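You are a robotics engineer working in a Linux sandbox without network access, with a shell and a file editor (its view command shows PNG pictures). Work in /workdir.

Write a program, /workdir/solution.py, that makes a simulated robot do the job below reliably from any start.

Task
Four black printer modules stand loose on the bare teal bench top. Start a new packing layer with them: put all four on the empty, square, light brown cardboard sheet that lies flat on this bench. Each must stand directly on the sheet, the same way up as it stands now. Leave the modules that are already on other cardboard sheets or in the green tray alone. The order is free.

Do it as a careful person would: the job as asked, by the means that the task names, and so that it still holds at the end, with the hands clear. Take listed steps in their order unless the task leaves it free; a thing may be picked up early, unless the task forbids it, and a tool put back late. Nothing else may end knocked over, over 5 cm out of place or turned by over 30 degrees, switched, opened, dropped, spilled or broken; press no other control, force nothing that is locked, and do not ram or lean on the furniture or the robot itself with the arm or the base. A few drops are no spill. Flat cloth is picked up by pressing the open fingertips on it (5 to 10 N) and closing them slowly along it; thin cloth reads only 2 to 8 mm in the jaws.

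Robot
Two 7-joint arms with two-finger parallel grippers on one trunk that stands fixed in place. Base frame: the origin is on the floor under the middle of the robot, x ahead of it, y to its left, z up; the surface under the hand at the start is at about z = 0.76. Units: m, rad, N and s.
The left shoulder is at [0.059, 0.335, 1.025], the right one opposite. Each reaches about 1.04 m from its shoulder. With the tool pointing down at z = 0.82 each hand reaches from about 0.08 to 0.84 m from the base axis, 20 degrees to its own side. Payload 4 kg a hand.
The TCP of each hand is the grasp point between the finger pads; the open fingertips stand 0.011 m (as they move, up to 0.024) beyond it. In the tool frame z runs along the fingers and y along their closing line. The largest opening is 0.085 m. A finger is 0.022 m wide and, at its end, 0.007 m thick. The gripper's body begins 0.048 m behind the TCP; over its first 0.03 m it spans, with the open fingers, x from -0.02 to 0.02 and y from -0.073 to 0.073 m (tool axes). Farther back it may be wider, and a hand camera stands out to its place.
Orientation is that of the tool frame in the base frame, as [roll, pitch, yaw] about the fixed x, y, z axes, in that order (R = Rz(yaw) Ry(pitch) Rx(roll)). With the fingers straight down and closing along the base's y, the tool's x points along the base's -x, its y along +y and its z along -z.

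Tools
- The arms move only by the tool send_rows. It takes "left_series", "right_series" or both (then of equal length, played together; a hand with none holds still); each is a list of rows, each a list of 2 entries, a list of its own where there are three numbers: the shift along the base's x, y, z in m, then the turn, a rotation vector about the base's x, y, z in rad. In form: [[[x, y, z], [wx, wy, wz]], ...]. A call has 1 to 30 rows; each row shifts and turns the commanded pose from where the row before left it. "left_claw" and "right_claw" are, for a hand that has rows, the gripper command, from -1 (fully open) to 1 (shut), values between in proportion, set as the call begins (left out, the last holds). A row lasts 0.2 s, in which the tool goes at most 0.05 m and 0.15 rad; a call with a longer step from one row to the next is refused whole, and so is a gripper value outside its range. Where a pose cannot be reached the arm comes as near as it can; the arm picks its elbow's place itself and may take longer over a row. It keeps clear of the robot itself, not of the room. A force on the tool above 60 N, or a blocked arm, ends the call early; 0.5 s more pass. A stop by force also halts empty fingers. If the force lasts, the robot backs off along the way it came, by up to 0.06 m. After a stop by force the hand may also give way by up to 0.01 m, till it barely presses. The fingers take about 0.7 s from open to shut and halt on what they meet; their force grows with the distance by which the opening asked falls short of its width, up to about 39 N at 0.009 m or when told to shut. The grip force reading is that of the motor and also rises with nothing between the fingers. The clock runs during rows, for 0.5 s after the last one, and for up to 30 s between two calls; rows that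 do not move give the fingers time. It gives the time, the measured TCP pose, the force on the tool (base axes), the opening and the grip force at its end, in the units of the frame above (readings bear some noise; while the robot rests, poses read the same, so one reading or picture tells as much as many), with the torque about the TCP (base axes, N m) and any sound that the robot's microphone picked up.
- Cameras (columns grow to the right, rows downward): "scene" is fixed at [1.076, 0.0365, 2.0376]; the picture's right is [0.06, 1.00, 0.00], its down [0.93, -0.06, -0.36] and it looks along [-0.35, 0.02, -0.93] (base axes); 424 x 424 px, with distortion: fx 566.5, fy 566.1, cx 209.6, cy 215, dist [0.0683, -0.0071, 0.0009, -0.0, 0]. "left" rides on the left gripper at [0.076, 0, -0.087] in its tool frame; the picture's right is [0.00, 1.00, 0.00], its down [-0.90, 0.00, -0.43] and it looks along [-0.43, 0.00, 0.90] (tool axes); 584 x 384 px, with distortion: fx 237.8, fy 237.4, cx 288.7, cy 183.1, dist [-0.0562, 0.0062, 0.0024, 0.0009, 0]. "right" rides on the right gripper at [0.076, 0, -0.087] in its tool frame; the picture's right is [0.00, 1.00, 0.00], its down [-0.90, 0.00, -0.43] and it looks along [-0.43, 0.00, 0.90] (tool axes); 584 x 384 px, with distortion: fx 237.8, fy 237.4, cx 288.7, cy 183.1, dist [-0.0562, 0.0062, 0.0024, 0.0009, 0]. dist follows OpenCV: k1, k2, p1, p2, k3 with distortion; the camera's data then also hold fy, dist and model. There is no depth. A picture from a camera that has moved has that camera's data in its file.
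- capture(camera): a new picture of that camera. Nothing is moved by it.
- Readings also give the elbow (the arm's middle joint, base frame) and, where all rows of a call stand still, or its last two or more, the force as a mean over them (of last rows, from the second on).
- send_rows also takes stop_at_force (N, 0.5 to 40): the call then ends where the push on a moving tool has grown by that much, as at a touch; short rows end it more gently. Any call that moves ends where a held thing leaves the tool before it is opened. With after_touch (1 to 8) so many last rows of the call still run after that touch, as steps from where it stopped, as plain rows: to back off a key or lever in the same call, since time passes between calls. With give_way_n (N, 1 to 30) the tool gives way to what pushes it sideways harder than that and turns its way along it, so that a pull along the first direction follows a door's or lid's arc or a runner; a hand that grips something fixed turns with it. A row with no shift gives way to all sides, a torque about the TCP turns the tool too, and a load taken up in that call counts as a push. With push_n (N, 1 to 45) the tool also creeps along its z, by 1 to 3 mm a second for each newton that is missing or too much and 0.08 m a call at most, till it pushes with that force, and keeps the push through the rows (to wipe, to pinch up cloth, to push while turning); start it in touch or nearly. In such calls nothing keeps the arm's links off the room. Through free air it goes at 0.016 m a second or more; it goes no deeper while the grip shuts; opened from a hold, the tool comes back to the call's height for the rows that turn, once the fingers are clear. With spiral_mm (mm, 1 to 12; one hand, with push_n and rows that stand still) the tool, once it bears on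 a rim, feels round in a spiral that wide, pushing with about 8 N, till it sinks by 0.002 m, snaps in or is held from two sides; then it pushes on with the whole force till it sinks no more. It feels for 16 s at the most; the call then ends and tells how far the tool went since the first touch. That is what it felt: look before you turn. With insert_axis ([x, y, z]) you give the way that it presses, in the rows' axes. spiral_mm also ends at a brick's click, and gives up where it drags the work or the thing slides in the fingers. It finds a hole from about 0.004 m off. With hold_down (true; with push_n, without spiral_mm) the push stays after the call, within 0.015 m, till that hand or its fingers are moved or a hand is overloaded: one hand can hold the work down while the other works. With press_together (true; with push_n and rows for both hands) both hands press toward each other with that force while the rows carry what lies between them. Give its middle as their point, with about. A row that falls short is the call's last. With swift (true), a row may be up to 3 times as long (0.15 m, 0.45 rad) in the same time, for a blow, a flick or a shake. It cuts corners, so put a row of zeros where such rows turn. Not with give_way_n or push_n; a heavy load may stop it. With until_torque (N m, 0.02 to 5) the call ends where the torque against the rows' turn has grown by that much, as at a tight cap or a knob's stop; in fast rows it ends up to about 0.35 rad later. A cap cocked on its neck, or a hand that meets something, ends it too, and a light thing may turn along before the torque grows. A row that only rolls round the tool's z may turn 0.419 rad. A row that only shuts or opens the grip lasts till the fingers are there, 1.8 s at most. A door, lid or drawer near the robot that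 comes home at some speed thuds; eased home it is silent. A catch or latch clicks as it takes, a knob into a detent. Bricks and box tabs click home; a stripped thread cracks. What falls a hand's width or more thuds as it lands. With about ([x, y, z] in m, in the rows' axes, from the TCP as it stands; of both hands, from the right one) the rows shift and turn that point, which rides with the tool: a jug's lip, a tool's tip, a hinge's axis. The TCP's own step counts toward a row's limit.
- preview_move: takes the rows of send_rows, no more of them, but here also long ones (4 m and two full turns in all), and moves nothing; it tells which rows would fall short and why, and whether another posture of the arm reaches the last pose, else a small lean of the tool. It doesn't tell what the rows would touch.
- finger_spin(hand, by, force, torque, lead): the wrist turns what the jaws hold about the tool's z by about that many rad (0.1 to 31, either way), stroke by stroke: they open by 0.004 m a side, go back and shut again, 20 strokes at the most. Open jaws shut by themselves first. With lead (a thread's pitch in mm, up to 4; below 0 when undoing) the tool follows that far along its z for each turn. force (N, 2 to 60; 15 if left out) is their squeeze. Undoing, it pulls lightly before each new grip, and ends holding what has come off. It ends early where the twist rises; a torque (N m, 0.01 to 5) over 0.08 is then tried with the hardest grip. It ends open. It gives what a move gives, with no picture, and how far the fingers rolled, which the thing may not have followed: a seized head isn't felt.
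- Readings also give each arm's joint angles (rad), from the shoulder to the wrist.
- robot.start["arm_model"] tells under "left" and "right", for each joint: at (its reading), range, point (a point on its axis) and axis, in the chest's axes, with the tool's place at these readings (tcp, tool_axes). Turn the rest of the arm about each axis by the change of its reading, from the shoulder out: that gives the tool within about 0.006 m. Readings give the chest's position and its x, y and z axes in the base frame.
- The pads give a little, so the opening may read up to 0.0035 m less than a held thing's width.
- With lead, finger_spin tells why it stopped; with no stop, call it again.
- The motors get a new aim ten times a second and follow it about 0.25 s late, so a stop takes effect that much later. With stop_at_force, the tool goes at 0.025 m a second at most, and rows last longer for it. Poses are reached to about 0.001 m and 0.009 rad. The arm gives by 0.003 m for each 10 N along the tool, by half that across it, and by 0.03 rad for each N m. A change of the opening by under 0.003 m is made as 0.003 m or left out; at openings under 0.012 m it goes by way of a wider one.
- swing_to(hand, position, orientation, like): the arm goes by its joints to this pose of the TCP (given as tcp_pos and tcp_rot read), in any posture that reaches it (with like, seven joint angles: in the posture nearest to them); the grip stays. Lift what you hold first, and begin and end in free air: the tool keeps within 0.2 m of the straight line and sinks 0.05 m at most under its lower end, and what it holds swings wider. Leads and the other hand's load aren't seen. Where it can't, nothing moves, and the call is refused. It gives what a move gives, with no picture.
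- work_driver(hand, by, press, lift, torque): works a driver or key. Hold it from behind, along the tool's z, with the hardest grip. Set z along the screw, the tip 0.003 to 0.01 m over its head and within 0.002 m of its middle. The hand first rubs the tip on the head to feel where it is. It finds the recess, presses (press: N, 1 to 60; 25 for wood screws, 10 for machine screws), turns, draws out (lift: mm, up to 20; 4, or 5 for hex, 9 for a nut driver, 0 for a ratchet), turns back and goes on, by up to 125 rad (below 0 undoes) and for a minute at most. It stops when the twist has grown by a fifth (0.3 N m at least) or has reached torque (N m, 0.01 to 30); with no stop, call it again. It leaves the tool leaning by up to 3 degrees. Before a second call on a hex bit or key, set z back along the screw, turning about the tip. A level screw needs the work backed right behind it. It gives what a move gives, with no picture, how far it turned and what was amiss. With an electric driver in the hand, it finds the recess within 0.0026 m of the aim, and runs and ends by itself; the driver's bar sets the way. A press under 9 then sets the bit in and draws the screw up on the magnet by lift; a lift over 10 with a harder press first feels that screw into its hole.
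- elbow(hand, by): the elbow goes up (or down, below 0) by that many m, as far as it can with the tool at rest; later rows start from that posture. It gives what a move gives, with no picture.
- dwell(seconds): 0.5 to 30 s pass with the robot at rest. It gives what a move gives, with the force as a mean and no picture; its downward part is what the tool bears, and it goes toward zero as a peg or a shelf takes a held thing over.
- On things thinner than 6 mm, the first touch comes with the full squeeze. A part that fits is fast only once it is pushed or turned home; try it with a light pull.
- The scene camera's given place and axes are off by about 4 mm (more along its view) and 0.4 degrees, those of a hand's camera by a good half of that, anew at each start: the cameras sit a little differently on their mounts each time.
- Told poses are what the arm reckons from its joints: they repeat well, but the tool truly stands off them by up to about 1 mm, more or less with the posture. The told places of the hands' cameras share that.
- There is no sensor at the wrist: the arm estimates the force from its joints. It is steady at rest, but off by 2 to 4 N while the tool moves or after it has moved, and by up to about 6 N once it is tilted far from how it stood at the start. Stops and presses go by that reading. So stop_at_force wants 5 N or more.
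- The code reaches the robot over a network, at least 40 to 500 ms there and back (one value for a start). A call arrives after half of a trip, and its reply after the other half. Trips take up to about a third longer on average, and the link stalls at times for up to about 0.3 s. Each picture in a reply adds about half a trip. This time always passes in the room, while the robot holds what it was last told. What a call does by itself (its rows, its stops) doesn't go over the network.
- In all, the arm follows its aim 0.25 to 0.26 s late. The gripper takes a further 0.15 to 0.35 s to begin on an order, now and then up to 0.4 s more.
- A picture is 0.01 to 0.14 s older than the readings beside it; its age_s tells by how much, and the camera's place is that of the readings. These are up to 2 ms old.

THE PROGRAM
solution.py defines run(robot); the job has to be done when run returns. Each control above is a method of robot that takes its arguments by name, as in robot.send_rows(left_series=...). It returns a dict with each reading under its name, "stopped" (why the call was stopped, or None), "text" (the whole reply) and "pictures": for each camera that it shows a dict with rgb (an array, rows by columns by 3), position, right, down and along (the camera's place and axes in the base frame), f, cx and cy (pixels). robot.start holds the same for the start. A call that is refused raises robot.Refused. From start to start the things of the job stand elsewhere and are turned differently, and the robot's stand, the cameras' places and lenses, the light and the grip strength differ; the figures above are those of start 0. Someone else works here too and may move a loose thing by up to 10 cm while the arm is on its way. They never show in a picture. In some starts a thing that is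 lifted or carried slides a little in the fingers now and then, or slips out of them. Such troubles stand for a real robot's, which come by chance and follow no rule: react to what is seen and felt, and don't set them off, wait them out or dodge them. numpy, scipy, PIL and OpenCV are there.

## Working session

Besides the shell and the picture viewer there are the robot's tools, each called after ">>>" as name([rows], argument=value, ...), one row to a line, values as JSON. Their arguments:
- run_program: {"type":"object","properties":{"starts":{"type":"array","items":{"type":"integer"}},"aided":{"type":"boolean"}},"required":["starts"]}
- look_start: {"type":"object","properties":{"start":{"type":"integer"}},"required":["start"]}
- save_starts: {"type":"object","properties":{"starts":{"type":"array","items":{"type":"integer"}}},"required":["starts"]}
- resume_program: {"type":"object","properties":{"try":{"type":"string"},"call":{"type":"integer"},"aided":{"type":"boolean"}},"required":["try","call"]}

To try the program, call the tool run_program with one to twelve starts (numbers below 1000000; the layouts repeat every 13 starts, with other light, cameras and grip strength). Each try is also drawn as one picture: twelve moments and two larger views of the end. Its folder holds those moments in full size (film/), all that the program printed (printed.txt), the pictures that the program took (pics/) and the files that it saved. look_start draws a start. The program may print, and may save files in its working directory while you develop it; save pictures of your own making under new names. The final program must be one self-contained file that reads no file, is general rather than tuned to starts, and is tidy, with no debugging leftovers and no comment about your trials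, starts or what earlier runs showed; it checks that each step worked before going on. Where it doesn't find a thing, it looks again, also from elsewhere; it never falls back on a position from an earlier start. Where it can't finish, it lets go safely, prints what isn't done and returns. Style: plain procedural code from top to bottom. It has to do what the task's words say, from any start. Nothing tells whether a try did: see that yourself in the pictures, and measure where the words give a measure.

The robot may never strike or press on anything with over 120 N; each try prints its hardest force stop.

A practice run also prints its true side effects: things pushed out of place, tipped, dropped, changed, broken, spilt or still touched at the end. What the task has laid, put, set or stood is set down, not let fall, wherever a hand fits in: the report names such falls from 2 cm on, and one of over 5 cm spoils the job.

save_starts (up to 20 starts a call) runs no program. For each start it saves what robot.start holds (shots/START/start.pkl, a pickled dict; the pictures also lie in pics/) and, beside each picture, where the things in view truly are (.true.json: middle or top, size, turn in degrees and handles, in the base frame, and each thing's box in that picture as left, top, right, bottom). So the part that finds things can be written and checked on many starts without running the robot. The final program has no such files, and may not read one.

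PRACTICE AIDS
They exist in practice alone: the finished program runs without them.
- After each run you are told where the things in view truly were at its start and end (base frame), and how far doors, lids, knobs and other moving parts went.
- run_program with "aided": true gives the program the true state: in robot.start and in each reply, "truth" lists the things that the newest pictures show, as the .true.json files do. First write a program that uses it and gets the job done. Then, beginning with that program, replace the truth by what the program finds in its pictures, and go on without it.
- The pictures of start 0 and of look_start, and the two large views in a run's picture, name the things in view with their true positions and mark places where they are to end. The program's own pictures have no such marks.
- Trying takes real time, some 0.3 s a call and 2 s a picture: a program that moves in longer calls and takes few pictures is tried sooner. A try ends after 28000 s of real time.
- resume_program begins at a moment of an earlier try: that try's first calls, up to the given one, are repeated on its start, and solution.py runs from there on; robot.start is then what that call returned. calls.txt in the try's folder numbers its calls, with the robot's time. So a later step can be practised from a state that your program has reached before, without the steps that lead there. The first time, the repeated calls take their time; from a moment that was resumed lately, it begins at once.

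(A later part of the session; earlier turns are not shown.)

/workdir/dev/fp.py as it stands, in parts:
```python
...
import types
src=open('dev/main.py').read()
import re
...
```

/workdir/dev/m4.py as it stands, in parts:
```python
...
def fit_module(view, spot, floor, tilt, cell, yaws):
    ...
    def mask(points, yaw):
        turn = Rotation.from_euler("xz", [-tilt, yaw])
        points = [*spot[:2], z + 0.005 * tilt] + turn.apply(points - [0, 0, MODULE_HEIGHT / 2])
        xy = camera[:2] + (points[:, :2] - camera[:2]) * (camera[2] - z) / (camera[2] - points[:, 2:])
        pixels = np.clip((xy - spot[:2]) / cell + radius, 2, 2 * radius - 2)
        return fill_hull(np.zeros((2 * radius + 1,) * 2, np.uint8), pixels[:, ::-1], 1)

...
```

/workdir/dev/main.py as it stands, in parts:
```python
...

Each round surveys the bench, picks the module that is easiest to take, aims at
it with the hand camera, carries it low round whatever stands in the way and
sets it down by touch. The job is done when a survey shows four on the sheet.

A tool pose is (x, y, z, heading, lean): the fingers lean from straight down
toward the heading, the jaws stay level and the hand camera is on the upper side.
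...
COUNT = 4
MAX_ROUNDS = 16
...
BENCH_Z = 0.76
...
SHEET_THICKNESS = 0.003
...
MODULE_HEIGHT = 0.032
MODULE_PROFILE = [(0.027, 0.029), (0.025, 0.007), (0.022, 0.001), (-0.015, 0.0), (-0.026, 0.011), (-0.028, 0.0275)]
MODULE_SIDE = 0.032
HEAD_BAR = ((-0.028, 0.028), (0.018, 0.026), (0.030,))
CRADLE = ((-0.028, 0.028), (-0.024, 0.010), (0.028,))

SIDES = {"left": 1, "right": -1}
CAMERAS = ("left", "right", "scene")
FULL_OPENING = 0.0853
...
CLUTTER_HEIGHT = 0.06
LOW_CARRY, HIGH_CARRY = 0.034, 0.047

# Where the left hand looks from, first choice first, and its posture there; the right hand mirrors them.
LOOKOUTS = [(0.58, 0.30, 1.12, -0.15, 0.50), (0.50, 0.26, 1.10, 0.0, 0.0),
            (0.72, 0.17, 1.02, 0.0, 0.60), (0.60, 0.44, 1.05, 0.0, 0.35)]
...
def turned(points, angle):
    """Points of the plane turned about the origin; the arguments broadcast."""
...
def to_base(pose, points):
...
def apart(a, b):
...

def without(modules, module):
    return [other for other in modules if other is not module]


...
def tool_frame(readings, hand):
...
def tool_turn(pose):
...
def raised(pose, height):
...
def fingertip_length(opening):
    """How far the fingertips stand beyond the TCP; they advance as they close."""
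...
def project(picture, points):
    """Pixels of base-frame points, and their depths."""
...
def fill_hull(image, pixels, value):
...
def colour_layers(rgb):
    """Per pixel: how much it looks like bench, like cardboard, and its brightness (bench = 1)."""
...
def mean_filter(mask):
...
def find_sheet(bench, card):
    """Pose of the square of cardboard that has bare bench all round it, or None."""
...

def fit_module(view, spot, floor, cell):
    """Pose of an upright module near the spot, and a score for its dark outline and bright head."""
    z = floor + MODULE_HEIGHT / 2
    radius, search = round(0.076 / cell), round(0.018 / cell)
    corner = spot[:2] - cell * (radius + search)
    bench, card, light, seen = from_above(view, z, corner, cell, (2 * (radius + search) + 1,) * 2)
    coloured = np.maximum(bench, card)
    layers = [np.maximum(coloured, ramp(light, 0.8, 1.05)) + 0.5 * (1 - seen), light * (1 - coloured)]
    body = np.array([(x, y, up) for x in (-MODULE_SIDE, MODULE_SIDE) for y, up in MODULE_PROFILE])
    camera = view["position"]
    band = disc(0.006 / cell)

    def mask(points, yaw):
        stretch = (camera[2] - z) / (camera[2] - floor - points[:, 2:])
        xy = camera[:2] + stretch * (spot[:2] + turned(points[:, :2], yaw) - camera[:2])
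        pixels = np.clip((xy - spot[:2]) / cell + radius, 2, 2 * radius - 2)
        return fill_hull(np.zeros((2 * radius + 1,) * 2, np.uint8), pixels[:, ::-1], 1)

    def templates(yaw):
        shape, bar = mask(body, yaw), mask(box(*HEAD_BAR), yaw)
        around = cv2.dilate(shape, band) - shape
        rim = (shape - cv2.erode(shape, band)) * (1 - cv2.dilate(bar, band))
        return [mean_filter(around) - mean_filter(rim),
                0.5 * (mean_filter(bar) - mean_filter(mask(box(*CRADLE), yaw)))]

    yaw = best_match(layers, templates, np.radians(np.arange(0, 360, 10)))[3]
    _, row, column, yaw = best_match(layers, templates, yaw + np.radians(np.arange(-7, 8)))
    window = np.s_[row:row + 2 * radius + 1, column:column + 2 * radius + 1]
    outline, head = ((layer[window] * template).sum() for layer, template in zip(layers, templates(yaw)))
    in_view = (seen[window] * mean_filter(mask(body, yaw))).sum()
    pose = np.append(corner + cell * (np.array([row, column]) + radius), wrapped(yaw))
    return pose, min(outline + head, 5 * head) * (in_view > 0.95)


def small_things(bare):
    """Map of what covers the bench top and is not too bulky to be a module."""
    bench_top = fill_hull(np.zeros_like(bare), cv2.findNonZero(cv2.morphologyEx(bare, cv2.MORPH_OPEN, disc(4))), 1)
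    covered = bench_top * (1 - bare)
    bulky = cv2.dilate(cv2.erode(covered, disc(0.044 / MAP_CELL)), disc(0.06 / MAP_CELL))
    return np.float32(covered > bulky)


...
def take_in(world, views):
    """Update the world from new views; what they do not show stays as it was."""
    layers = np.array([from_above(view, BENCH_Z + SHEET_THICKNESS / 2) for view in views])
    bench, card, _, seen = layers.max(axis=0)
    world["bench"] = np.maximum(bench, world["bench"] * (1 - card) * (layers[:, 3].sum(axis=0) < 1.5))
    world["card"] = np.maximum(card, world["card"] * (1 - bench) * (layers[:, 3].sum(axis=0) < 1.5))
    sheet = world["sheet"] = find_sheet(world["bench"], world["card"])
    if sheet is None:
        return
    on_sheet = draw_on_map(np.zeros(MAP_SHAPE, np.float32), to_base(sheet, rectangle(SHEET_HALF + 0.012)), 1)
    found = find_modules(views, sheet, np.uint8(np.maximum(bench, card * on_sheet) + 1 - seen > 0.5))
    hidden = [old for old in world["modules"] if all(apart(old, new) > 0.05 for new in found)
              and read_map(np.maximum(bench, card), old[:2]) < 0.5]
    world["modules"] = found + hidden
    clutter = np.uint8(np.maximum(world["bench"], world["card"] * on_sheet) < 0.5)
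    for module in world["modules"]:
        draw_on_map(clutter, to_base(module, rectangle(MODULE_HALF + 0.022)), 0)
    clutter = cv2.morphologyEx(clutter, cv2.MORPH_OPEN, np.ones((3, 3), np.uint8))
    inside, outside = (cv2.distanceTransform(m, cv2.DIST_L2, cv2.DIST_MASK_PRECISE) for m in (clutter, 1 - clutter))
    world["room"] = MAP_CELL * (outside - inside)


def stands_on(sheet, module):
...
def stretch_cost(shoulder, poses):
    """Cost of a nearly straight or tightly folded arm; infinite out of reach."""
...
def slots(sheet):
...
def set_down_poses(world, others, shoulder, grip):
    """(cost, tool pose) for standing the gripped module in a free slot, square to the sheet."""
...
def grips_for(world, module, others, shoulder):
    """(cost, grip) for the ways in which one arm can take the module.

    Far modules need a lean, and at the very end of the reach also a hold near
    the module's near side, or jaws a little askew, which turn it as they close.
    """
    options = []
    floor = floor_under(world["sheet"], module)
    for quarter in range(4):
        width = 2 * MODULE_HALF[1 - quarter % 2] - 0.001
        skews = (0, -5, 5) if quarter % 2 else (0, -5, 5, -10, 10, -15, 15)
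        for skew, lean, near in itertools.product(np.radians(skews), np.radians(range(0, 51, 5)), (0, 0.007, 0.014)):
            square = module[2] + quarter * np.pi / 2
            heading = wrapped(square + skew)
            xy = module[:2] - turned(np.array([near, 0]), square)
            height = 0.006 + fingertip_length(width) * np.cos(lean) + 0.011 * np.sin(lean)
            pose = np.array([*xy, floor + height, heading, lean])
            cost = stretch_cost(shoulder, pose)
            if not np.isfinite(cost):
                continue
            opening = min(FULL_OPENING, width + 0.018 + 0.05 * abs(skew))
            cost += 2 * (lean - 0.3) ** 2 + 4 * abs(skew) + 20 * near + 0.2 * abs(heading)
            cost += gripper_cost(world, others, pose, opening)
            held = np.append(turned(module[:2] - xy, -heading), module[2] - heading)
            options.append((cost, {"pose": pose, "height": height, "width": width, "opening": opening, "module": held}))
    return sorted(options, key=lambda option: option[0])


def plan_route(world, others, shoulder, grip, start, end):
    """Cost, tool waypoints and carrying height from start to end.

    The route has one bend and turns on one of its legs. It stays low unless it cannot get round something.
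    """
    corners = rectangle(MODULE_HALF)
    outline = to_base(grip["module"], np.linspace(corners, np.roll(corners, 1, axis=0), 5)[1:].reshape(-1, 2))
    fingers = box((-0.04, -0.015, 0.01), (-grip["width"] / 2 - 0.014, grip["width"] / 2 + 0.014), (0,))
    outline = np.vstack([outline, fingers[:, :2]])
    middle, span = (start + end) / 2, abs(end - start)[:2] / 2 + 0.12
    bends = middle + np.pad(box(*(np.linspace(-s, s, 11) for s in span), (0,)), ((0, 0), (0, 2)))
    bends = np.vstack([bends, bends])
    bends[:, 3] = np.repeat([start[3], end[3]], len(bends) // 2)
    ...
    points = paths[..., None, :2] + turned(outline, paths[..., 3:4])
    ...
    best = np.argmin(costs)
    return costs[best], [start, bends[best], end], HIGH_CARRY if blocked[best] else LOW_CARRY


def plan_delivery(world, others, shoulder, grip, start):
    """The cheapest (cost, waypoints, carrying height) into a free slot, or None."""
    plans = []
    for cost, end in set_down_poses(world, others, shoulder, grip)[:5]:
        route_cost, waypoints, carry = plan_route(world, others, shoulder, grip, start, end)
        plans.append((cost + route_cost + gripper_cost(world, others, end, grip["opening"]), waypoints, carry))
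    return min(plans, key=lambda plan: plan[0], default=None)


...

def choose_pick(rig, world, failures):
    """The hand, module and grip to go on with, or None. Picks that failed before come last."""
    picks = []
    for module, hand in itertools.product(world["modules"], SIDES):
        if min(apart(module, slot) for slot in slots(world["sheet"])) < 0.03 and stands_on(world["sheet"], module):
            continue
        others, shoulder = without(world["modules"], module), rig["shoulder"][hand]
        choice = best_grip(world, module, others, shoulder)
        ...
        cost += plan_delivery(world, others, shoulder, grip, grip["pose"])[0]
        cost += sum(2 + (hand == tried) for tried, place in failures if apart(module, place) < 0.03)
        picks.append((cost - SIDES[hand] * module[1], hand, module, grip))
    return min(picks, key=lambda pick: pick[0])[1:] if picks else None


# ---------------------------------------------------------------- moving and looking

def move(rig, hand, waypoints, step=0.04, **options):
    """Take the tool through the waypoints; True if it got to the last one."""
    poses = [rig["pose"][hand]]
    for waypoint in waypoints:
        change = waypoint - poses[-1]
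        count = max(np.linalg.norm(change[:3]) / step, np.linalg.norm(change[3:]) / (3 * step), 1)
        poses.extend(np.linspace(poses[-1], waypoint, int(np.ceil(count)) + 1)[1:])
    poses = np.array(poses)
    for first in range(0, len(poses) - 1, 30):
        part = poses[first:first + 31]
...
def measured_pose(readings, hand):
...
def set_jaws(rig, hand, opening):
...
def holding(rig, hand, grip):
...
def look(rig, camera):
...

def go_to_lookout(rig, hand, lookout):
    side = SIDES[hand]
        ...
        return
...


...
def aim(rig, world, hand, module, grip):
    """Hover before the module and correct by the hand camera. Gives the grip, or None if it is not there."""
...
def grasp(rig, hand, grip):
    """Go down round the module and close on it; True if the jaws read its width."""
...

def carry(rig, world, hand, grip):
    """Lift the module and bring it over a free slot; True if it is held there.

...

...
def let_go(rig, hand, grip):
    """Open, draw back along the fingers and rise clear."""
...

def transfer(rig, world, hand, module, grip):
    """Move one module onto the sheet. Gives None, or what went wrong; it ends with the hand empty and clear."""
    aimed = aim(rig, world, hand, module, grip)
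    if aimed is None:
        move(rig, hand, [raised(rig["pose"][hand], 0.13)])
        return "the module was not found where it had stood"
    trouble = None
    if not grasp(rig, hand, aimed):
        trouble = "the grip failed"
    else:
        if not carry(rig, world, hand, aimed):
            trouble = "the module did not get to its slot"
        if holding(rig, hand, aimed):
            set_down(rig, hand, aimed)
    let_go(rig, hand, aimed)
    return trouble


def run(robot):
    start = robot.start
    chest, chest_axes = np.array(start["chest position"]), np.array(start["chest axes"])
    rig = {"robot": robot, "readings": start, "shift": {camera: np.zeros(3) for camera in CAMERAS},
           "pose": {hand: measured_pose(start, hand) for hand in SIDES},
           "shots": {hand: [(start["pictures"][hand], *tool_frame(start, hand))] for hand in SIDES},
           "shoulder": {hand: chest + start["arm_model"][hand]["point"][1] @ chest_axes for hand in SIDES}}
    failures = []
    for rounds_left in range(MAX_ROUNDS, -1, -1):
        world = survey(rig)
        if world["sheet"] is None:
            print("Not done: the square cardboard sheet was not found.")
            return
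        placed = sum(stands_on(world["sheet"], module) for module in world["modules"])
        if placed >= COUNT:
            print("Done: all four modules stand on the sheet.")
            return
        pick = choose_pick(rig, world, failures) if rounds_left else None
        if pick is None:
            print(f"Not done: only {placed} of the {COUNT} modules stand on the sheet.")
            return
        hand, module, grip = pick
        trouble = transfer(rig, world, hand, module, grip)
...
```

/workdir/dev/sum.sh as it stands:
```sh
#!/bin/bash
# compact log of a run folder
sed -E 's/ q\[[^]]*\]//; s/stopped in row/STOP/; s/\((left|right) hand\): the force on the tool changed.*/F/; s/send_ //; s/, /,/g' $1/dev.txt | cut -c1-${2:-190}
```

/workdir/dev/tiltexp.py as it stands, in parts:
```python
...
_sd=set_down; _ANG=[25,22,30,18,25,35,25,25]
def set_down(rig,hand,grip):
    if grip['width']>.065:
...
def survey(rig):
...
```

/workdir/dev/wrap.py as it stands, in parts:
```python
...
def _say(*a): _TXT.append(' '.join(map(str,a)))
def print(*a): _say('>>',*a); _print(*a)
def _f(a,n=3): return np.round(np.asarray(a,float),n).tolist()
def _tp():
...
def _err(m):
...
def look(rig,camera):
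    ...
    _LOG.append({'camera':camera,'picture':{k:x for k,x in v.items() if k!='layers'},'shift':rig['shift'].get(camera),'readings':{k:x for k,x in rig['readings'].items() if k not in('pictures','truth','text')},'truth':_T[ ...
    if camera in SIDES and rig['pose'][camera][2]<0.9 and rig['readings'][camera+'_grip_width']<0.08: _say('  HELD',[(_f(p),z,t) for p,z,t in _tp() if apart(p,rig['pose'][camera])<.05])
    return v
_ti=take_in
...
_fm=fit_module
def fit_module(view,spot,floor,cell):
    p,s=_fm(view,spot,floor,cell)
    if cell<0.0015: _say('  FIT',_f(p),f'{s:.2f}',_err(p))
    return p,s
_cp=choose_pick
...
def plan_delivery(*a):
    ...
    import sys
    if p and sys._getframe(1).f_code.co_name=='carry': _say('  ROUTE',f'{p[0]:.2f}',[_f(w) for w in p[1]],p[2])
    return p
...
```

```bash
cd /workdir; cp dev/main.py dev/main_v2.py; python - <<'E'
s=open('dev/main.py').read()
def rep(a,b):
    global s
    assert s.count(a)==1,(s.count(a),a)
    s=s.replace(a,b)
rep('''Each round surveys the bench, picks the module that is easiest to take, aims at
it with the hand camera, carries it low round whatever stands in the way and
sets it down by touch. The job is done when a survey shows four on the sheet.
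''','''Each round surveys the bench, picks the module that is easiest to take, aims at
it with the hand camera, carries it low round whatever stands in the way and
sets it down by touch. A module that rests on its nose is rocked level.
The job is done when a survey shows four standing on the sheet.
''')
rep('''MODULE_SIDE = 0.032
HEAD_BAR = ((-0.028, 0.028), (0.018, 0.026), (0.030,))
CRADLE = ((-0.028, 0.028), (-0.024, 0.010), (0.028,))
''','''MODULE_BODY = np.array([(x, y, z) for x in (-0.032, 0.032) for y, z in MODULE_PROFILE])
HEAD_BAR = ((-0.028, 0.028), (0.018, 0.026), (0.030,))
CRADLE = ((-0.028, 0.028), (-0.024, 0.010), (0.028,))
# Besides standing level, a module can rest tipped forward by this much.
NOSE_TILT = np.radians(25)
''')
rep("LOW_CARRY, HIGH_CARRY = 0.034, 0.047\n","CARRY_GAP = 0.042\nCARRY_LEG = 0.045\n")
rep('''def without(modules''','''def count_near(module, places):
    return sum(apart(module, place) < 0.03 for place in places)


def without(modules''')
rep('''def fit_module(view, spot, floor, cell):
    """Pose of an upright module near the spot, and a score for its dark outline and bright head."""''',
'''def fit_module(view, spot, floor, cell, tilt=0.0):
    """Pose of a module near the spot, and a score for its dark outline and bright head."""''')
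rep("    body = np.array([(x, y, up) for x in (-MODULE_SIDE, MODULE_SIDE) for y, up in MODULE_PROFILE])\n","")
rep('''        stretch = (camera[2] - z) / (camera[2] - floor - points[:, 2:])
        xy = camera[:2] + stretch * (spot[:2] + turned(points[:, :2], yaw) - camera[:2])
''','''        turn = Rotation.from_euler("xz", [-tilt, yaw])
        points = [*spot[:2], z + 0.005 * tilt] + turn.apply(points - [0, 0, MODULE_HEIGHT / 2])
        xy = camera[:2] + (points[:, :2] - camera[:2]) * (camera[2] - z) / (camera[2] - points[:, 2:])
''')
rep("shape, bar = mask(body, yaw)","shape, bar = mask(MODULE_BODY, yaw)")
rep("mean_filter(mask(body, yaw))","mean_filter(mask(MODULE_BODY, yaw))")
rep('''def small_things(bare):''','''def rests_on_nose(views, module):
    """True if a tipped module explains the views better than a level one."""
    scores = np.array([[fit_module(view, module, BENCH_Z + SHEET_THICKNESS, 0.0015, tilt)[1]
                        for tilt in (0, NOSE_TILT)] for view in views])
    level, tipped = scores[(scores > 0).all(axis=1)].sum(axis=0)
    return tipped > level + 0.1


def small_things(bare):''')
rep('''    sheet = world["sheet"] = find_sheet(world["bench"], world["card"])
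''','''    world["views"] = views
    sheet = world["sheet"] = find_sheet(world["bench"], world["card"])
''')
rep('''            held = np.append(turned(module[:2] - xy, -heading), module[2] - heading)
''','''            held = np.array([near, 0, -quarter * np.pi / 2])
''')
rep('''    """Cost, tool waypoints and carrying height from start to end.

    The route has one bend and turns on one of its legs. It stays low unless it cannot get round something.
    """''','''    """Cost and tool waypoints of a route with one bend that passes beside other things where it can."""''')
rep("    return costs[best], [start, bends[best], end], HIGH_CARRY if blocked[best] else LOW_CARRY","    return costs[best], [bends[best], end]")
rep("The cheapest (cost, waypoints, carrying height) into","The cheapest (cost, waypoints) into")
rep("route_cost, waypoints, carry = plan_route","route_cost, waypoints = plan_route")
rep('''grip["opening"]), waypoints, carry))''','''grip["opening"]), waypoints))''')
rep('''def choose_pick(rig, world, failures):''','''def choose_pick(rig, world, waiting, failures):''')
rep('''    for module, hand in itertools.product(world["modules"], SIDES):
        if min(apart(module, slot) for slot in slots(world["sheet"])) < 0.03 and stands_on(world["sheet"], module):
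            continue
''','''    for module, hand in itertools.product(waiting, SIDES):
''')
rep('''        cost += sum(2 + (hand == tried) for tried, place in failures if apart(module, place) < 0.03)
''','''        cost += sum((2 + (hand == tried)) * count_near(module, failures[tried]) for tried in SIDES)
''')
rep('''# ---------------------------------------------------------------- moving and looking

def move(rig, hand, waypoints, step=0.04, **options):
    """Take the tool through the waypoints; True if it got to the last one."""
    poses = [rig["pose"][hand]]
    for waypoint in waypoints:
        change = waypoint - poses[-1]
        count = max(np.linalg.norm(change[:3]) / step, np.linalg.norm(change[3:]) / (3 * step), 1)
        poses.extend(np.linspace(poses[-1], waypoint, int(np.ceil(count)) + 1)[1:])
    poses = np.array(poses)
''','''def choose_press(rig, module):
    """The hand and tool pose that put the edge of the shut fingertips into the module's cradle, or None."""
    spot = np.append(to_base(module, np.array([0, -0.014])), BENCH_Z + SHEET_THICKNESS + 0.008)
    options = []
    for hand, lean in itertools.product(SIDES, np.radians(range(10, 51, 5))):
        ahead, across = (spot - rig["shoulder"][hand])[:2]
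        pose = np.array([*spot, np.arctan2(across, ahead), lean])
        pose[:3] -= tool_turn(pose).apply([-0.011, 0, fingertip_length(0)])
        options.append((stretch_cost(rig["shoulder"][hand], pose) + lean, hand, pose))
    cost, hand, pose = min(options, key=lambda option: option[0])
    return (hand, pose) if np.isfinite(cost) else None


# ---------------------------------------------------------------- moving and looking

def divided(start, waypoints, shift, turn):
    """Poses from start through the waypoints, no farther apart than the given shift and turn."""
    poses = [start]
    for waypoint in waypoints:
        change = waypoint - poses[-1]
        count = max(np.linalg.norm(change[:3]) / shift, np.linalg.norm(change[3:]) / turn, 1)
        poses.extend(np.linspace(poses[-1], waypoint, int(np.ceil(count)) + 1)[1:])
    return np.array(poses)


def move(rig, hand, waypoints, step=0.04, **options):
    """Take the tool through the waypoints; True if it got to the last one."""
    poses = divided(rig["pose"][hand], waypoints, step, 3 * step)
''')
rep('''def go_to_lookout(''','''def sagging(rig, hand, grip):
    """True if the hand camera sees the ground where a well seated module would hide it."""
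    view = look(rig, hand)
    x, y, z, heading, _ = rig["pose"][hand]
    outline = to_base((x, y, heading), to_base(grip["module"], MODULE_BODY[:, :2]))
    pixels, _ = project(view, np.column_stack([outline, MODULE_BODY[:, 2] + z - grip["height"]]))
    ground = colour_layers(view["rgb"])[:2].max(axis=0)
    return ground[fill_hull(np.zeros(ground.shape, np.uint8), pixels, 1) > 0].mean() > 0.15


def go_to_lookout(''')
a=s.index("def carry(rig"); b=s.index("def set_down(rig")
s=s[:a]+'''def carry_along(rig, hand, grip, waypoints, step):
    """Follow the waypoints at carrying height; True if the module stayed well seated.

    The hold is checked after each short leg, as a module that hangs low would sweep the sheet along.
    """
    level = [np.array([*pose[:2], BENCH_Z + grip["height"] + CARRY_GAP, *pose[3:]]) for pose in waypoints]
    for pose in divided(rig["pose"][hand], level, CARRY_LEG, 0.5)[1:]:
        if not move(rig, hand, [pose], step) or not holding(rig, hand, grip) or sagging(rig, hand, grip):
            return False
    return True


def carry(rig, world, hand, grip):
    """Lift the module and bring it over a free slot; True if it is held there.

    The bench is looked at again before and after the route, as things may have been moved.
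    """
    here, shoulder = grip["pose"], rig["shoulder"][hand]
    if not carry_along(rig, hand, grip, [here], 0.008):
        return False
    for _ in range(5):
        take_in(world, [look(rig, camera) for camera in CAMERAS])
        if world["sheet"] is None:
            return False
        places = set_down_poses(world, world["modules"], shoulder, grip)
        if any(apart(here, pose) < 0.012 and abs(here[3] - pose[3]) < 0.1 for _, pose in places):
            return True
        plan = plan_delivery(world, world["modules"], shoulder, grip, here)
        if plan is None or not carry_along(rig, hand, grip, plan[1], 0.02):
            return False
        here = plan[1][-1]
    return False


'''+s[b:]
a=s.index("def transfer(rig")
s=s[:a]+'''def transfer(rig, world, hand, module, grip):
    """Move one module onto the sheet. Gives where it was set down, or None; the hand ends empty and clear."""
    grip = aim(rig, world, hand, module, grip)
    if grip is None:
        print("The module is not where it stood; looking again.")
        move(rig, hand, [raised(rig["pose"][hand], 0.13)])
        return None
    place = None
    if not grasp(rig, hand, grip):
        print("The grip failed; looking again.")
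    elif carry(rig, world, hand, grip):
        set_down(rig, hand, grip)
        place = rig["pose"][hand][:2] if holding(rig, hand, grip) else None
    else:
        print("The module did not get to its slot; looking again.")
        if holding(rig, hand, grip):
            set_down(rig, hand, grip)
    let_go(rig, hand, grip)
    return place


def rock_level(rig, hand, pose):
    """Press lightly into the cradle of a module that rests on its nose, so that it rocks back."""
    print("A module seems to rest on its nose; rocking it level.")
    if move(rig, hand, [raised(pose, 0.15), raised(pose, 0.05)], **{hand + "_claw": 1}):
        move(rig, hand, [pose], 0.002, stop_at_force=6)
        move(rig, hand, [raised(pose, 0.05)], 0.006)
    move(rig, hand, [raised(rig["pose"][hand], 0.12)])
    set_jaws(rig, hand, FULL_OPENING)


def run(robot):
    start = robot.start
    chest, chest_axes = np.array(start["chest position"]), np.array(start["chest axes"])
    rig = {"robot": robot, "readings": start, "shift": {camera: np.zeros(3) for camera in CAMERAS},
           "pose": {hand: measured_pose(start, hand) for hand in SIDES},
           "shots": {hand: [(start["pictures"][hand], *tool_frame(start, hand))] for hand in SIDES},
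           "shoulder": {hand: chest + start["arm_model"][hand]["point"][1] @ chest_axes for hand in SIDES}}
    set_places, pressed, failures = [], [], {hand: [] for hand in SIDES}
    for rounds_left in range(MAX_ROUNDS, -1, -1):
        world = survey(rig)
        if world["sheet"] is None:
            print("Not done: the square cardboard sheet was not found.")
            return
        placed = [module for module in world["modules"] if stands_on(world["sheet"], module)]
        # A module that fell onto the sheet is taken up again and set down properly.
        settled = [module for module in placed if count_near(module, set_places)]
        waiting = [module for module in world["modules"] if all(module is not other for other in settled)]
        pick = choose_pick(rig, world, waiting, failures) if rounds_left and len(settled) < COUNT else None
        if pick is not None:
            hand, module, grip = pick
            place = transfer(rig, world, hand, module, grip)
            if place is None:
                failures[hand].append(module)
            else:
                set_places.append(place)
            continue
        tipped = [module for module in placed if rests_on_nose(world["views"], module)]
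        presses = [choose_press(rig, module) for module in tipped if count_near(module, pressed) < 2]
        if not rounds_left or not any(presses):
            break
        for hand, pose in filter(None, presses):
            rock_level(rig, hand, pose)
            go_to_lookout(rig, hand, LOOKOUTS[0])
        pressed += tipped
    if len(placed) < COUNT:
        print(f"Not done: only {len(placed)} of the {COUNT} modules stand on the sheet.")
    elif tipped:
        print(f"Not sure: all modules are on the sheet, but {len(tipped)} may not stand level.")
    else:
        print("Done: all four modules stand on the sheet.")
'''
open('dev/main.py','w').write(s)

w=open('dev/wrap.py').read()
w=w.replace('''def fit_module(view,spot,floor,cell):
    p,s=_fm(view,spot,floor,cell)
    if cell<0.0015: _say('  FIT',_f(p),f'{s:.2f}',_err(p))
''','''def fit_module(view,spot,floor,cell,tilt=0.):
    p,s=_fm(view,spot,floor,cell,tilt)
    if cell<0.0012: _say('  FIT',_f(p),f'{s:.2f}',_err(p))
    elif cell<.0018: _T.setdefault('sc',[]).append(round(float(s),2))
''')
w=w.replace("[_f(w) for w in p[1]],p[2])","[_f(w) for w in p[1]])")
w=w.replace('''def run(robot):
    try''','''_rn=rests_on_nose
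def rests_on_nose(views,m):
    _T['sc']=[]; r=_rn(views,m); sc=np.reshape(_T['sc'],(-1,2)); _say('  NOSE',_f(m),r,f"{np.diff(sc[(sc>0).all(1)].sum(0))[0]:.2f}",_T['sc'],_err(m)); return r
_sg=sagging
def sagging(rig,hand,grip):
    r=_sg(rig,hand,grip); view=_LOG[-1]['picture']
    x, y, z, heading, _ = rig["pose"][hand]
    outline = to_base((x, y, heading), to_base(grip["module"], MODULE_BODY[:, :2]))
    pixels, _ = project(view, np.column_stack([outline, MODULE_BODY[:, 2] + z - grip["height"]]))
    ground = colour_layers(view["rgb"])[:2].max(axis=0)
    g=ground[fill_hull(np.zeros(ground.shape, np.uint8), pixels, 1) > 0].mean()
    _say(f'  SAG {g:.3f}',r,[(round((z-grip['height']+.016-zz)*1000),t) for p,zz,t in _tp() if apart(p,(x,y))<.05]); return r
def run(robot):
    try''')
w=w.replace("""    if camera in SIDES and rig['pose'][camera][2]<0.9 and rig['readings'][camera+'_grip_width']<0.08: _say('  HELD',[(_f(p),z,t) for p,z,t in _tp() if apart(p,rig['pose'][camera])<.05])
""","")
open('dev/wrap.py','w').write(w)
E
cat dev/main.py dev/wrap.py dev/tiltexp.py > solution.py; python -c "
import solution as s, numpy as np
p=np.array([0,0,0,0,.5]); print(s.tool_turn(p).as_matrix().round(2))"
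```

```text
[[ 0.88 -0.    0.48]
 [ 0.   -1.   -0.  ]
 [ 0.48  0.   -0.88]]
```

>>> run_program(starts=[8,10,11], aided=true)

```text
start 8: the program ran to its end; ended at 222 s after 156 calls; force stops 0; side effects: none; picture: runs/010_start8/film.png
truly, at the start (base frame, m): printer module middle [0.446, -0.314, 0.776], turned -10.0 degrees; square cardboard sheet middle [0.679, 0.047, 0.761], turned 4.0 degrees; printer module middle [0.826, 0.358, 0.776], turned -115.0 degrees; printer module middle [0.906, 0.22, 0.776], turned -102.0 degrees; tested printer module middle [0.871, -0.083, 0.776], turned 123.0 degrees; screw jar lid middle [0.53, 0.35, 0.814], turned -90.0 degrees; screw jar middle [0.53, 0.35, 0.789], turned -90.0 degrees; spare screw tray middle [0.7, 0.35, 0.767], turned -90.0 degrees; cardboard offcut middle [0.73, -0.362, 0.761], turned -91.0 degrees; screwdriver cord middle [0.807, -0.388, 0.766]
truly, at the end (base frame, m): printer module middle [0.601, -0.025, 0.779], turned -86.0 degrees; square cardboard sheet middle [0.679, 0.047, 0.761], turned 4.0 degrees; printer module middle [0.586, 0.105, 0.779], turned -86.0 degrees; printer module middle [0.743, 0.115, 0.779], turned -86.0 degrees; tested printer module middle [0.739, -0.015, 0.779], turned 94.0 degrees; screw jar lid middle [0.53, 0.35, 0.814], turned -90.0 degrees; screw jar middle [0.53, 0.35, 0.789], turned -90.0 degrees; spare screw tray middle [0.7, 0.35, 0.767], turned -90.0 degrees; cardboard offcut middle [0.73, -0.362, 0.761], turned -91.0 degrees; screwdriver cord middle [0.807, -0.388, 0.766]
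truly, parts that move: start lever turns from 0 (shut) to 5 (open) degrees: -0 at the start, -0 to -0 on the way, -0 at the end; screwdriver bit turns from 0 (shut) to 360 (open) degrees: 0 at the start, 0 to 0 on the way, 0 at the end; supply switch turns from -11 (shut) to 11 (open) degrees: 11 at the start, 11 to 11 on the way, 11 at the end
Done: all four modules stand on the sheet.

start 10: the program ran to its end; ended at 247 s after 181 calls; force stops 0; side effects: none; picture: runs/010_start10/film.png
truly, at the start (base frame, m): printer module middle [0.572, -0.277, 0.776], turned -1.0 degrees; square cardboard sheet middle [0.654, 0.123, 0.761], turned -123.0 degrees; printer module middle [0.902, 0.215, 0.776], turned -153.0 degrees; printer module middle [0.877, 0.115, 0.776], turned -80.0 degrees; tested printer module middle [0.898, -0.035, 0.776], turned -95.0 degrees; screw jar lid middle [0.53, 0.4, 0.814], turned -90.0 degrees; screw jar middle [0.53, 0.4, 0.789], turned -90.0 degrees; spare screw tray middle [0.7, 0.4, 0.767], turned -90.0 degrees; cardboard offcut middle [0.73, -0.312, 0.761], turned -91.0 degrees
truly, at the end (base frame, m): printer module middle [0.561, 0.092, 0.781], turned -35.0 degrees; square cardboard sheet middle [0.654, 0.123, 0.761], turned -123.0 degrees; printer module middle [0.745, 0.149, 0.779], turned -121.0 degrees; printer module middle [0.637, 0.219, 0.779], turned -122.0 degrees; tested printer module middle [0.671, 0.036, 0.781], turned -124.0 degrees; screw jar lid middle [0.53, 0.4, 0.814], turned -90.0 degrees; screw jar middle [0.53, 0.4, 0.789], turned -90.0 degrees; spare screw tray middle [0.7, 0.4, 0.767], turned -90.0 degrees; cardboard offcut middle [0.73, -0.312, 0.761], turned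 -91.0 degrees; screwdriver cord middle [0.807, -0.338, 0.766]; supply switch middle [0.767, -0.558, 0.819], turned to 11.0 degrees (shut -11.0, open 11.0)
truly, parts that move: supply switch turns from -11 (shut) to 11 (open) degrees: 11 at the start, 11 to 11 on the way, 11 at the end; screwdriver speed dial turns from -50 (shut) to 50 (open) degrees: 50 at the start, 50 to 50 on the way, 50 at the end; start lever turns from 0 (shut) to 5 (open) degrees: -0 at the start, -0 to -0 on the way, -0 at the end; direction switch slides from 0 (shut) to 8 (open) mm: -0 at the start, -0 to -0 on the way, -0 at the end; screwdriver bit turns from 0 (shut) to 360 (open) degrees: 0 at the start, 0 to 0 on the way, 0 at the end
A module seems to rest on its nose; rocking it level.
A module seems to rest on its nose; rocking it level.
A module seems to rest on its nose; rocking it level.
A module seems to rest on its nose; rocking it level.
Not sure: all modules are on the sheet, but 2 may not stand level.

start 11: the program ran to its end; ended at 225 s after 154 calls; force stops 0; side effects: none; picture: runs/010_start11/film.png
truly, at the start (base frame, m): printer module middle [0.584, -0.152, 0.776], turned 63.0 degrees; square cardboard sheet middle [0.676, 0.121, 0.761], turned 92.0 degrees; printer module middle [0.873, 0.433, 0.776], turned 106.0 degrees; printer module middle [0.903, 0.155, 0.776], turned -88.0 degrees; tested printer module middle [0.92, -0.088, 0.776], turned -170.0 degrees; screw jar lid middle [0.53, 0.4, 0.814], turned -90.0 degrees; screw jar middle [0.53, 0.4, 0.789], turned -90.0 degrees; spare screw tray middle [0.7, 0.4, 0.767], turned -90.0 degrees
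truly, at the end (base frame, m): printer module middle [0.629, 0.051, 0.779], turned 93.0 degrees; square cardboard sheet middle [0.676, 0.121, 0.761], turned 92.0 degrees; printer module middle [0.594, 0.186, 0.779], turned 92.0 degrees; printer module middle [0.739, 0.19, 0.779], turned -88.0 degrees; tested printer module middle [0.738, 0.055, 0.779], turned -177.0 degrees; screw jar lid middle [0.53, 0.4, 0.814], turned -90.0 degrees; screw jar middle [0.53, 0.4, 0.789], turned -90.0 degrees; spare screw tray middle [0.7, 0.4, 0.767], turned -90.0 degrees; cardboard offcut middle [0.73, -0.312, 0.761], turned -91.0 degrees; screwdriver cord middle [0.807, -0.338, 0.766]; supply switch middle [0.767, -0.558, 0.819], turned to 11.0 degrees (shut -11.0, open 11.0)
truly, parts that move: supply switch turns from -11 (shut) to 11 (open) degrees: 11 at the start, 11 to 11 on the way, 11 at the end; start lever turns from 0 (shut) to 5 (open) degrees: -0 at the start, -0 to -0 on the way, -0 at the end; screwdriver bit turns from 0 (shut) to 360 (open) degrees: 0 at the start, 0 to 0 on the way, 0 at the end; direction switch slides from 0 (shut) to 8 (open) mm: -0 at the start, -0 to -0 on the way, -0 at the end
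A module seems to rest on its nose; rocking it level.
Done: all four modules stand on the sheet.
```

```bash
cd /workdir; for s in 8 10 11; do echo == $s; grep -E "SAG" runs/010_start$s/dev.txt | awk '{printf "%s%s%s ",$2,$4,$5}'; echo; grep -E "NOSE|TRUE" runs/010_start$s/dev.txt | cut -c1-170 | tail -20; done; bash dev/sum.sh runs/010_start10 150 | grep -A7 ">> A module" | head -36; bash dev/sum.sh runs/010_start11 150 | grep -A7 ">> A module"
```

```text
== 8
0.025[(1,2)] 0.013[(0,2)] 0.013[(0,2)] 0.021[(0,2)] 0.033[(0,2)] 0.028[(0,2)] 0.036[(0,2)] 0.037[(1,2)] 0.051[(3,3)] 0.115[(8,4)] 0.123[(8,4)] 0.021[(0,0)] 0.022[(0,0)] 0.023[(0,0)] 0.029[(0,0)] 0.027[(0,0)] 0.030[(0,0)] 0.023[(-1,0)] 0.028[(0,0)] 0.035[(0,0)] 0.042[(0,0)] 0.036[(0,0)] 0.029[(0,0)] 0.032[(0,0)] 0.040[(1,0)] 0.033[(1,0)] 0.038[(1,0)] 0.032[(1,0)] 0.041[(1,0)] 0.044[(0,0)] 0.049[(1,0)] 0.054[(0,0)] 0.054[(1,0)] 0.058[(0,0)] 
  TRUE [([0.45, -0.31], 0.776, 0), ([0.83, 0.36], 0.776, 0), ([0.9, 0.22], 0.776, 0), ([0.87, -0.08], 0.776, 0)]
  TILTED NOSE 35 True [0.61, 0.106]
  TRUE [([0.45, -0.31], 0.776, 0), ([0.59, 0.1], 0.779, 0), ([0.9, 0.22], 0.776, 0), ([0.87, -0.08], 0.776, 0)]
  TILTED NOSE 25 True [0.746, 0.115]
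  TRUE [([0.45, -0.31], 0.776, 0), ([0.59, 0.1], 0.779, 0), ([0.73, 0.11], 0.779, 0), ([0.87, -0.08], 0.776, 0)]
  TRUE [([0.45, -0.31], 0.776, 0), ([0.59, 0.1], 0.779, 0), ([0.73, 0.11], 0.779, 0), ([0.74, -0.02], 0.779, 0)]
  TILTED NOSE 30 True [0.618, -0.023]
  TRUE [([0.6, -0.02], 0.779, 0), ([0.59, 0.1], 0.779, 0), ([0.73, 0.11], 0.779, 0), ([0.74, -0.02], 0.779, 0)]
  NOSE [0.604, -0.026, -1.571] False -0.20 [0.99, 0.85, 0.93, 0.87, 0.81, 0.81] err [1.2, 2.9] -4deg z0.779 t0
  NOSE [0.588, 0.106, -1.466] False -0.21 [0.97, 0.87, 0.94, 0.83, 0.91, 0.91] err [-0.9, 2.1] 2deg z0.779 t0
  NOSE [0.738, -0.014, 1.588] False -0.51 [0.87, 0.68, 0.91, 0.7, 0.78, 0.67] err [1.1, 0.9] -3deg z0.779 t0
  NOSE [0.732, 0.11, -1.571] False 0.09 [0.82, 0.87, 0.86, 0.82, 0.77, 0.85] err [4.2, -1.3] -4deg z0.779 t0
== 10
0.013[(-1,5)] 0.013[(-1,5)] 0.014[(-1,5)] 0.013[(0,5)] 0.015[(-1,5)] 0.022[(0,5)] 0.021[(-1,4)] 0.030[(0,4)] 0.046[(0,5)] 0.067[(6,4)] 0.070[(5,4)] 0.014[(0,0)] 0.030[(0,0)] 0.041[(0,0)] 0.044[(0,0)] 0.035[(0,0)] 0.027[(0,0)] 0.032[(0,0)] 0.048[(3,5)] 0.074[(5,8)] 0.011[(1,2)] 0.018[(0,2)] 0.008[(0,2)] 0.022[(0,2)] 0.018[(0,2)] 0.030[(0,2)] 0.021[(0,2)] 0.019[(1,0)] 0.013[(0,0)] 0.024[(1,1)] 0.034[(0,0)] 0.038[(0,0)] 
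  TRUE [([0.56, 0.09], 0.781, 25), ([0.9, 0.22], 0.776, 0), ([0.87, 0.11], 0.776, 0), ([0.9, -0.04], 0.776, 0)]
  TILTED NOSE 25 True [0.629, 0.222]
  TRUE [([0.56, 0.09], 0.781, 25), ([0.9, 0.22], 0.776, 0), ([0.63, 0.22], 0.779, 0), ([0.9, -0.04], 0.776, 0)]
  TILTED NOSE 22 True [0.673, 0.033]
  TRUE [([0.56, 0.09], 0.781, 25), ([0.9, 0.22], 0.776, 0), ([0.63, 0.22], 0.779, 0), ([0.67, 0.04], 0.781, 25)]
  TRUE [([0.56, 0.09], 0.781, 25), ([0.74, 0.15], 0.779, 0), ([0.63, 0.22], 0.779, 0), ([0.67, 0.04], 0.781, 25)]
  NOSE [0.634, 0.226, -2.147] False -0.38 [1.06, 1.07, 0.97, 0.66, 1.14, 1.06] err [-4.3, 3.7] -1deg z0.779 t0
  NOSE [0.75, 0.15, -2.129] False -0.18 [0.97, 1.08, 1.08, 0.85, 1.13, 1.07] err [-3.4, 3.8] -1deg z0.779 t0
  NOSE [0.676, 0.034, -2.112] True 0.57 [0.42, 0.91, 0.86, 0.97, 1.06, 1.03] err [-1.1, 5.3] 3deg z0.781 t25
  NOSE [0.566, 0.096, -0.541] True 0.60 [0.91, 0.95, 0.28, 0.85, 1.02, 1.01] err [1.6, 4.7] 3deg z0.781 t25
  TRUE [([0.56, 0.09], 0.781, 25), ([0.74, 0.15], 0.779, 0), ([0.63, 0.22], 0.779, 0), ([0.67, 0.04], 0.781, 25)]
  NOSE [0.634, 0.226, -2.147] False -0.37 [1.06, 1.08, 0.98, 0.67, 1.14, 1.06] err [-4.3, 3.7] -1deg z0.779 t0
  NOSE [0.75, 0.15, -2.129] False -0.17 [0.98, 1.1, 1.08, 0.85, 1.13, 1.07] err [-3.4, 3.8] -1deg z0.779 t0
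  NOSE [0.676, 0.034, -2.112] True 0.41 [0.58, 0.91, 0.87, 0.98, 1.05, 1.02] err [-1.1, 5.3] 3deg z0.781 t25
  NOSE [0.566, 0.096, -0.541] True 0.60 [0.91, 0.96, 0.29, 0.85, 1.02, 1.01] err [2.5, 5.3] 3deg z0.781 t25
  TRUE [([0.56, 0.09], 0.781, 25), ([0.74, 0.15], 0.779, 0), ([0.63, 0.22], 0.779, 0), ([0.67, 0.04], 0.781, 25)]
  NOSE [0.634, 0.226, -2.147] False -0.39 [1.05, 1.07, 0.98, 0.65, 1.14, 1.06] err [-4.3, 3.7] -1deg z0.779 t0
  NOSE [0.75, 0.15, -2.129] False -0.15 [0.96, 1.1, 1.07, 0.84, 1.12, 1.06] err [-3.4, 3.8] -1deg z0.779 t0
  NOSE [0.676, 0.034, -2.112] True 0.43 [0.62, 0.95, 0.86, 0.98, 1.06, 1.04] err [-1.1, 5.3] 3deg z0.781 t25
  NOSE [0.566, 0.096, -0.541] True 0.62 [0.89, 0.0, 0.19, 0.83, 1.0, 0.98] err [1.8, 6.1] 4deg z0.781 t25
== 11
0.020[(0,0)] 0.026[(1,0)] 0.017[(0,0)] 0.029[(1,0)] 0.028[(1,0)] 0.023[(2,0)] 0.012[(0,0)] 0.022[(1,0)] 0.012[(1,0)] 0.024[(1,0)] 0.023[(-1,0)] 0.021[(0,0)] 0.031[(0,0)] 0.039[(0,0)] 0.036[(0,0)] 0.019[(0,0)] 0.023[(0,0)] 0.018[(0,0)] 0.017[(0,0)] 0.025[(0,0)] 0.011[(-1,0)] 0.016[(0,0)] 0.021[(0,2)] 0.017[(-1,2)] 0.023[(0,2)] 0.019[(-1,2)] 0.014[(0,2)] 0.027[(0,2)] 0.031[(-1,2)] 
  TRUE [([0.58, -0.15], 0.776, 0), ([0.87, 0.43], 0.776, 0), ([0.89, 0.15], 0.776, 0), ([0.92, -0.09], 0.776, 0)]
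  TRUE [([0.58, -0.15], 0.776, 0), ([0.59, 0.19], 0.779, 0), ([0.89, 0.15], 0.776, 0), ([0.92, -0.09], 0.776, 0)]
  TILTED NOSE 18 True [0.738, 0.19]
  TRUE [([0.58, -0.15], 0.776, 0), ([0.59, 0.19], 0.779, 0), ([0.73, 0.19], 0.779, 0), ([0.92, -0.09], 0.776, 0)]
  TILTED NOSE 25 True [0.618, 0.05]
  TRUE [([0.62, 0.05], 0.781, 25), ([0.59, 0.19], 0.779, 0), ([0.73, 0.19], 0.779, 0), ([0.92, -0.09], 0.776, 0)]
  TRUE [([0.62, 0.05], 0.781, 25), ([0.59, 0.19], 0.779, 0), ([0.73, 0.19], 0.779, 0), ([0.74, 0.06], 0.779, 0)]
  NOSE [0.596, 0.182, 1.571] False -0.22 [0.96, 0.89, 1.03, 0.82, 1.05, 1.11] err [-4.1, -1.9] -2deg z0.779 t0
  NOSE [0.734, 0.19, -1.536] False -0.10 [0.84, 0.91, 0.88, 0.78, 1.1, 1.03] err [-0.2, 5.0] -0deg z0.779 t0
  NOSE [0.742, 0.054, -3.107] False -0.32 [0.79, 0.89, 0.89, 0.49, 1.03, 1.01] err [-3.9, 1.2] -1deg z0.779 t0
  NOSE [0.618, 0.048, 1.658] True 0.53 [0.77, 0.83, 0.88, 0.97, 0.61, 0.99] err [-2.9, 2.1] 3deg z0.781 t25
  TRUE [([0.63, 0.05], 0.779, 0), ([0.59, 0.19], 0.779, 0), ([0.73, 0.19], 0.779, 0), ([0.74, 0.06], 0.779, 0)]
  NOSE [0.63, 0.048, 1.606] False -0.25 [0.91, 0.8, 1.06, 0.87, 1.05, 1.1] err [-3.0, -0.8] -1deg z0.779 t0
  NOSE [0.596, 0.182, 1.571] False -0.21 [0.96, 0.89, 1.03, 0.82, 1.05, 1.12] err [-4.1, -1.9] -2deg z0.779 t0
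  NOSE [0.734, 0.19, -1.536] False -0.10 [0.83, 0.9, 0.88, 0.78, 1.1, 1.03] err [-0.2, 5.0] -0deg z0.779 t0
  NOSE [0.742, 0.054, -3.107] False -0.28 [0.79, 0.9, 0.87, 0.5, 1.03, 1.01] err [-3.9, 1.2] -1deg z0.779 t0
>> A module seems to rest on its nose; rocking it level.
  #152 184.6 l n12 [0.67,0.038,0.847,-0.454,0.175] F[-0.8,-0.9,0.5] w0.0
  #153 189.9 l n26 [0.67,0.038,0.807,-0.454,0.175] F[-1.4,0.0,1.6] w0.0 STOP 24 F
  #154 191.9 l n7 [0.67,0.038,0.846,-0.454,0.175] F[-1.8,-0.5,-0.1] w0.0
  #155 193.0 l n3 [0.67,0.038,0.966,-0.454,0.175] F[-0.7,-0.8,-0.1] w0.0
  #156 194.8 l n1 [0.67,0.038,0.966,-0.45,0.174] F[-1.7,-0.9,0.4] w0.085
  #157 197.3 swing l n0 [0.58,0.301,1.12,-0.147,0.503] F[0.2,-0.1,-0.4] w0.085
>> A module seems to rest on its nose; rocking it level.
  #158 199.9 l n10 [0.565,0.08,0.846,-0.466,0.176] F[-1.2,-0.4,1.9] w0.0
  #159 205.6 l n26 [0.565,0.08,0.797,-0.466,0.178] F[-1.6,-1.4,1.6] w0.0
  #160 207.9 l n9 [0.565,0.08,0.848,-0.466,0.178] F[-2.1,-1.5,-0.5] w0.0
  #161 209.1 l n3 [0.564,0.081,0.968,-0.466,0.178] F[-1.0,-1.2,0.2] w0.0
  #162 210.8 l n1 [0.564,0.081,0.968,-0.466,0.176] F[-0.5,-2.0,0.2] w0.085
  #163 212.7 swing l n0 [0.579,0.3,1.12,-0.148,0.501] F[-1.2,-1.3,0.4] w0.085
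WORLD [0.658,0.124,0.977] [[0.634,0.226,-2.147],[0.75,0.15,-2.129],[0.676,0.034,-2.112],[0.566,0.096,-0.541]] 0.8s
--
>> A module seems to rest on its nose; rocking it level.
  #167 218.5 l n12 [0.671,0.038,0.847,-0.452,0.176] F[-1.5,-1.7,0.5] w0.0
  #168 224.0 l n26 [0.67,0.038,0.807,-0.452,0.18] F[-1.7,-1.3,0.4] w0.0 STOP 24 F
  #169 225.9 l n7 [0.669,0.038,0.847,-0.453,0.169] F[-1.3,-1.0,-1.8] w0.0
  #170 227.1 l n3 [0.669,0.038,0.966,-0.453,0.169] F[-1.7,-0.8,0.0] w0.0
  #171 228.8 l n1 [0.67,0.038,0.967,-0.453,0.171] F[-1.9,-1.0,0.5] w0.085
  #172 231.6 swing l n0 [0.58,0.3,1.12,-0.15,0.499] F[-0.7,-1.0,-0.2] w0.085
>> A module seems to rest on its nose; rocking it level.
  #173 234.1 l n10 [0.565,0.08,0.846,-0.468,0.173] F[-1.7,-1.0,0.8] w0.0
  #174 239.8 l n26 [0.565,0.081,0.797,-0.468,0.174] F[-1.2,-1.3,0.7] w0.0
  #175 242.2 l n9 [0.564,0.08,0.848,-0.468,0.177] F[-0.7,-1.6,-1.3] w0.0
  #176 243.3 l n3 [0.564,0.082,0.968,-0.468,0.175] F[-1.5,-1.4,0.0] w0.0
  #177 245.1 l n1 [0.564,0.081,0.968,-0.468,0.177] F[-1.4,-0.9,1.1] w0.085
  #178 246.8 swing l n0 [0.58,0.301,1.12,-0.147,0.504] F[-0.6,-0.4,0.0] w0.085
WORLD [0.658,0.124,0.977] [[0.634,0.226,-2.147],[0.75,0.15,-2.129],[0.676,0.034,-2.112],[0.566,0.096,-0.541]] 0.9s
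>> A module seems to rest on its nose; rocking it level.
  #146 209.6 l n11 [0.638,0.046,0.846,-0.461,0.171] F[-1.9,-0.6,-0.7] w0.0
  #147 215.6 l n26 [0.638,0.046,0.796,-0.461,0.171] F[-1.5,0.0,1.1] w0.0
  #148 218.1 l n9 [0.638,0.046,0.847,-0.461,0.171] F[-0.7,-0.5,-0.4] w0.0
  #149 219.4 l n3 [0.638,0.046,0.968,-0.461,0.171] F[-1.3,-1.6,0.0] w0.0
  #150 221.1 l n1 [0.638,0.046,0.967,-0.461,0.171] F[-1.5,0.1,1.9] w0.0847
  #151 223.7 swing l n0 [0.58,0.3,1.12,-0.148,0.501] F[-2.0,-0.8,-0.2] w0.0847
WORLD [0.678,0.12,1.606] [[0.63,0.048,1.606],[0.596,0.182,1.571],[0.734,0.19,-1.536],[0.742,0.054,-3.107]] 0.9s
```

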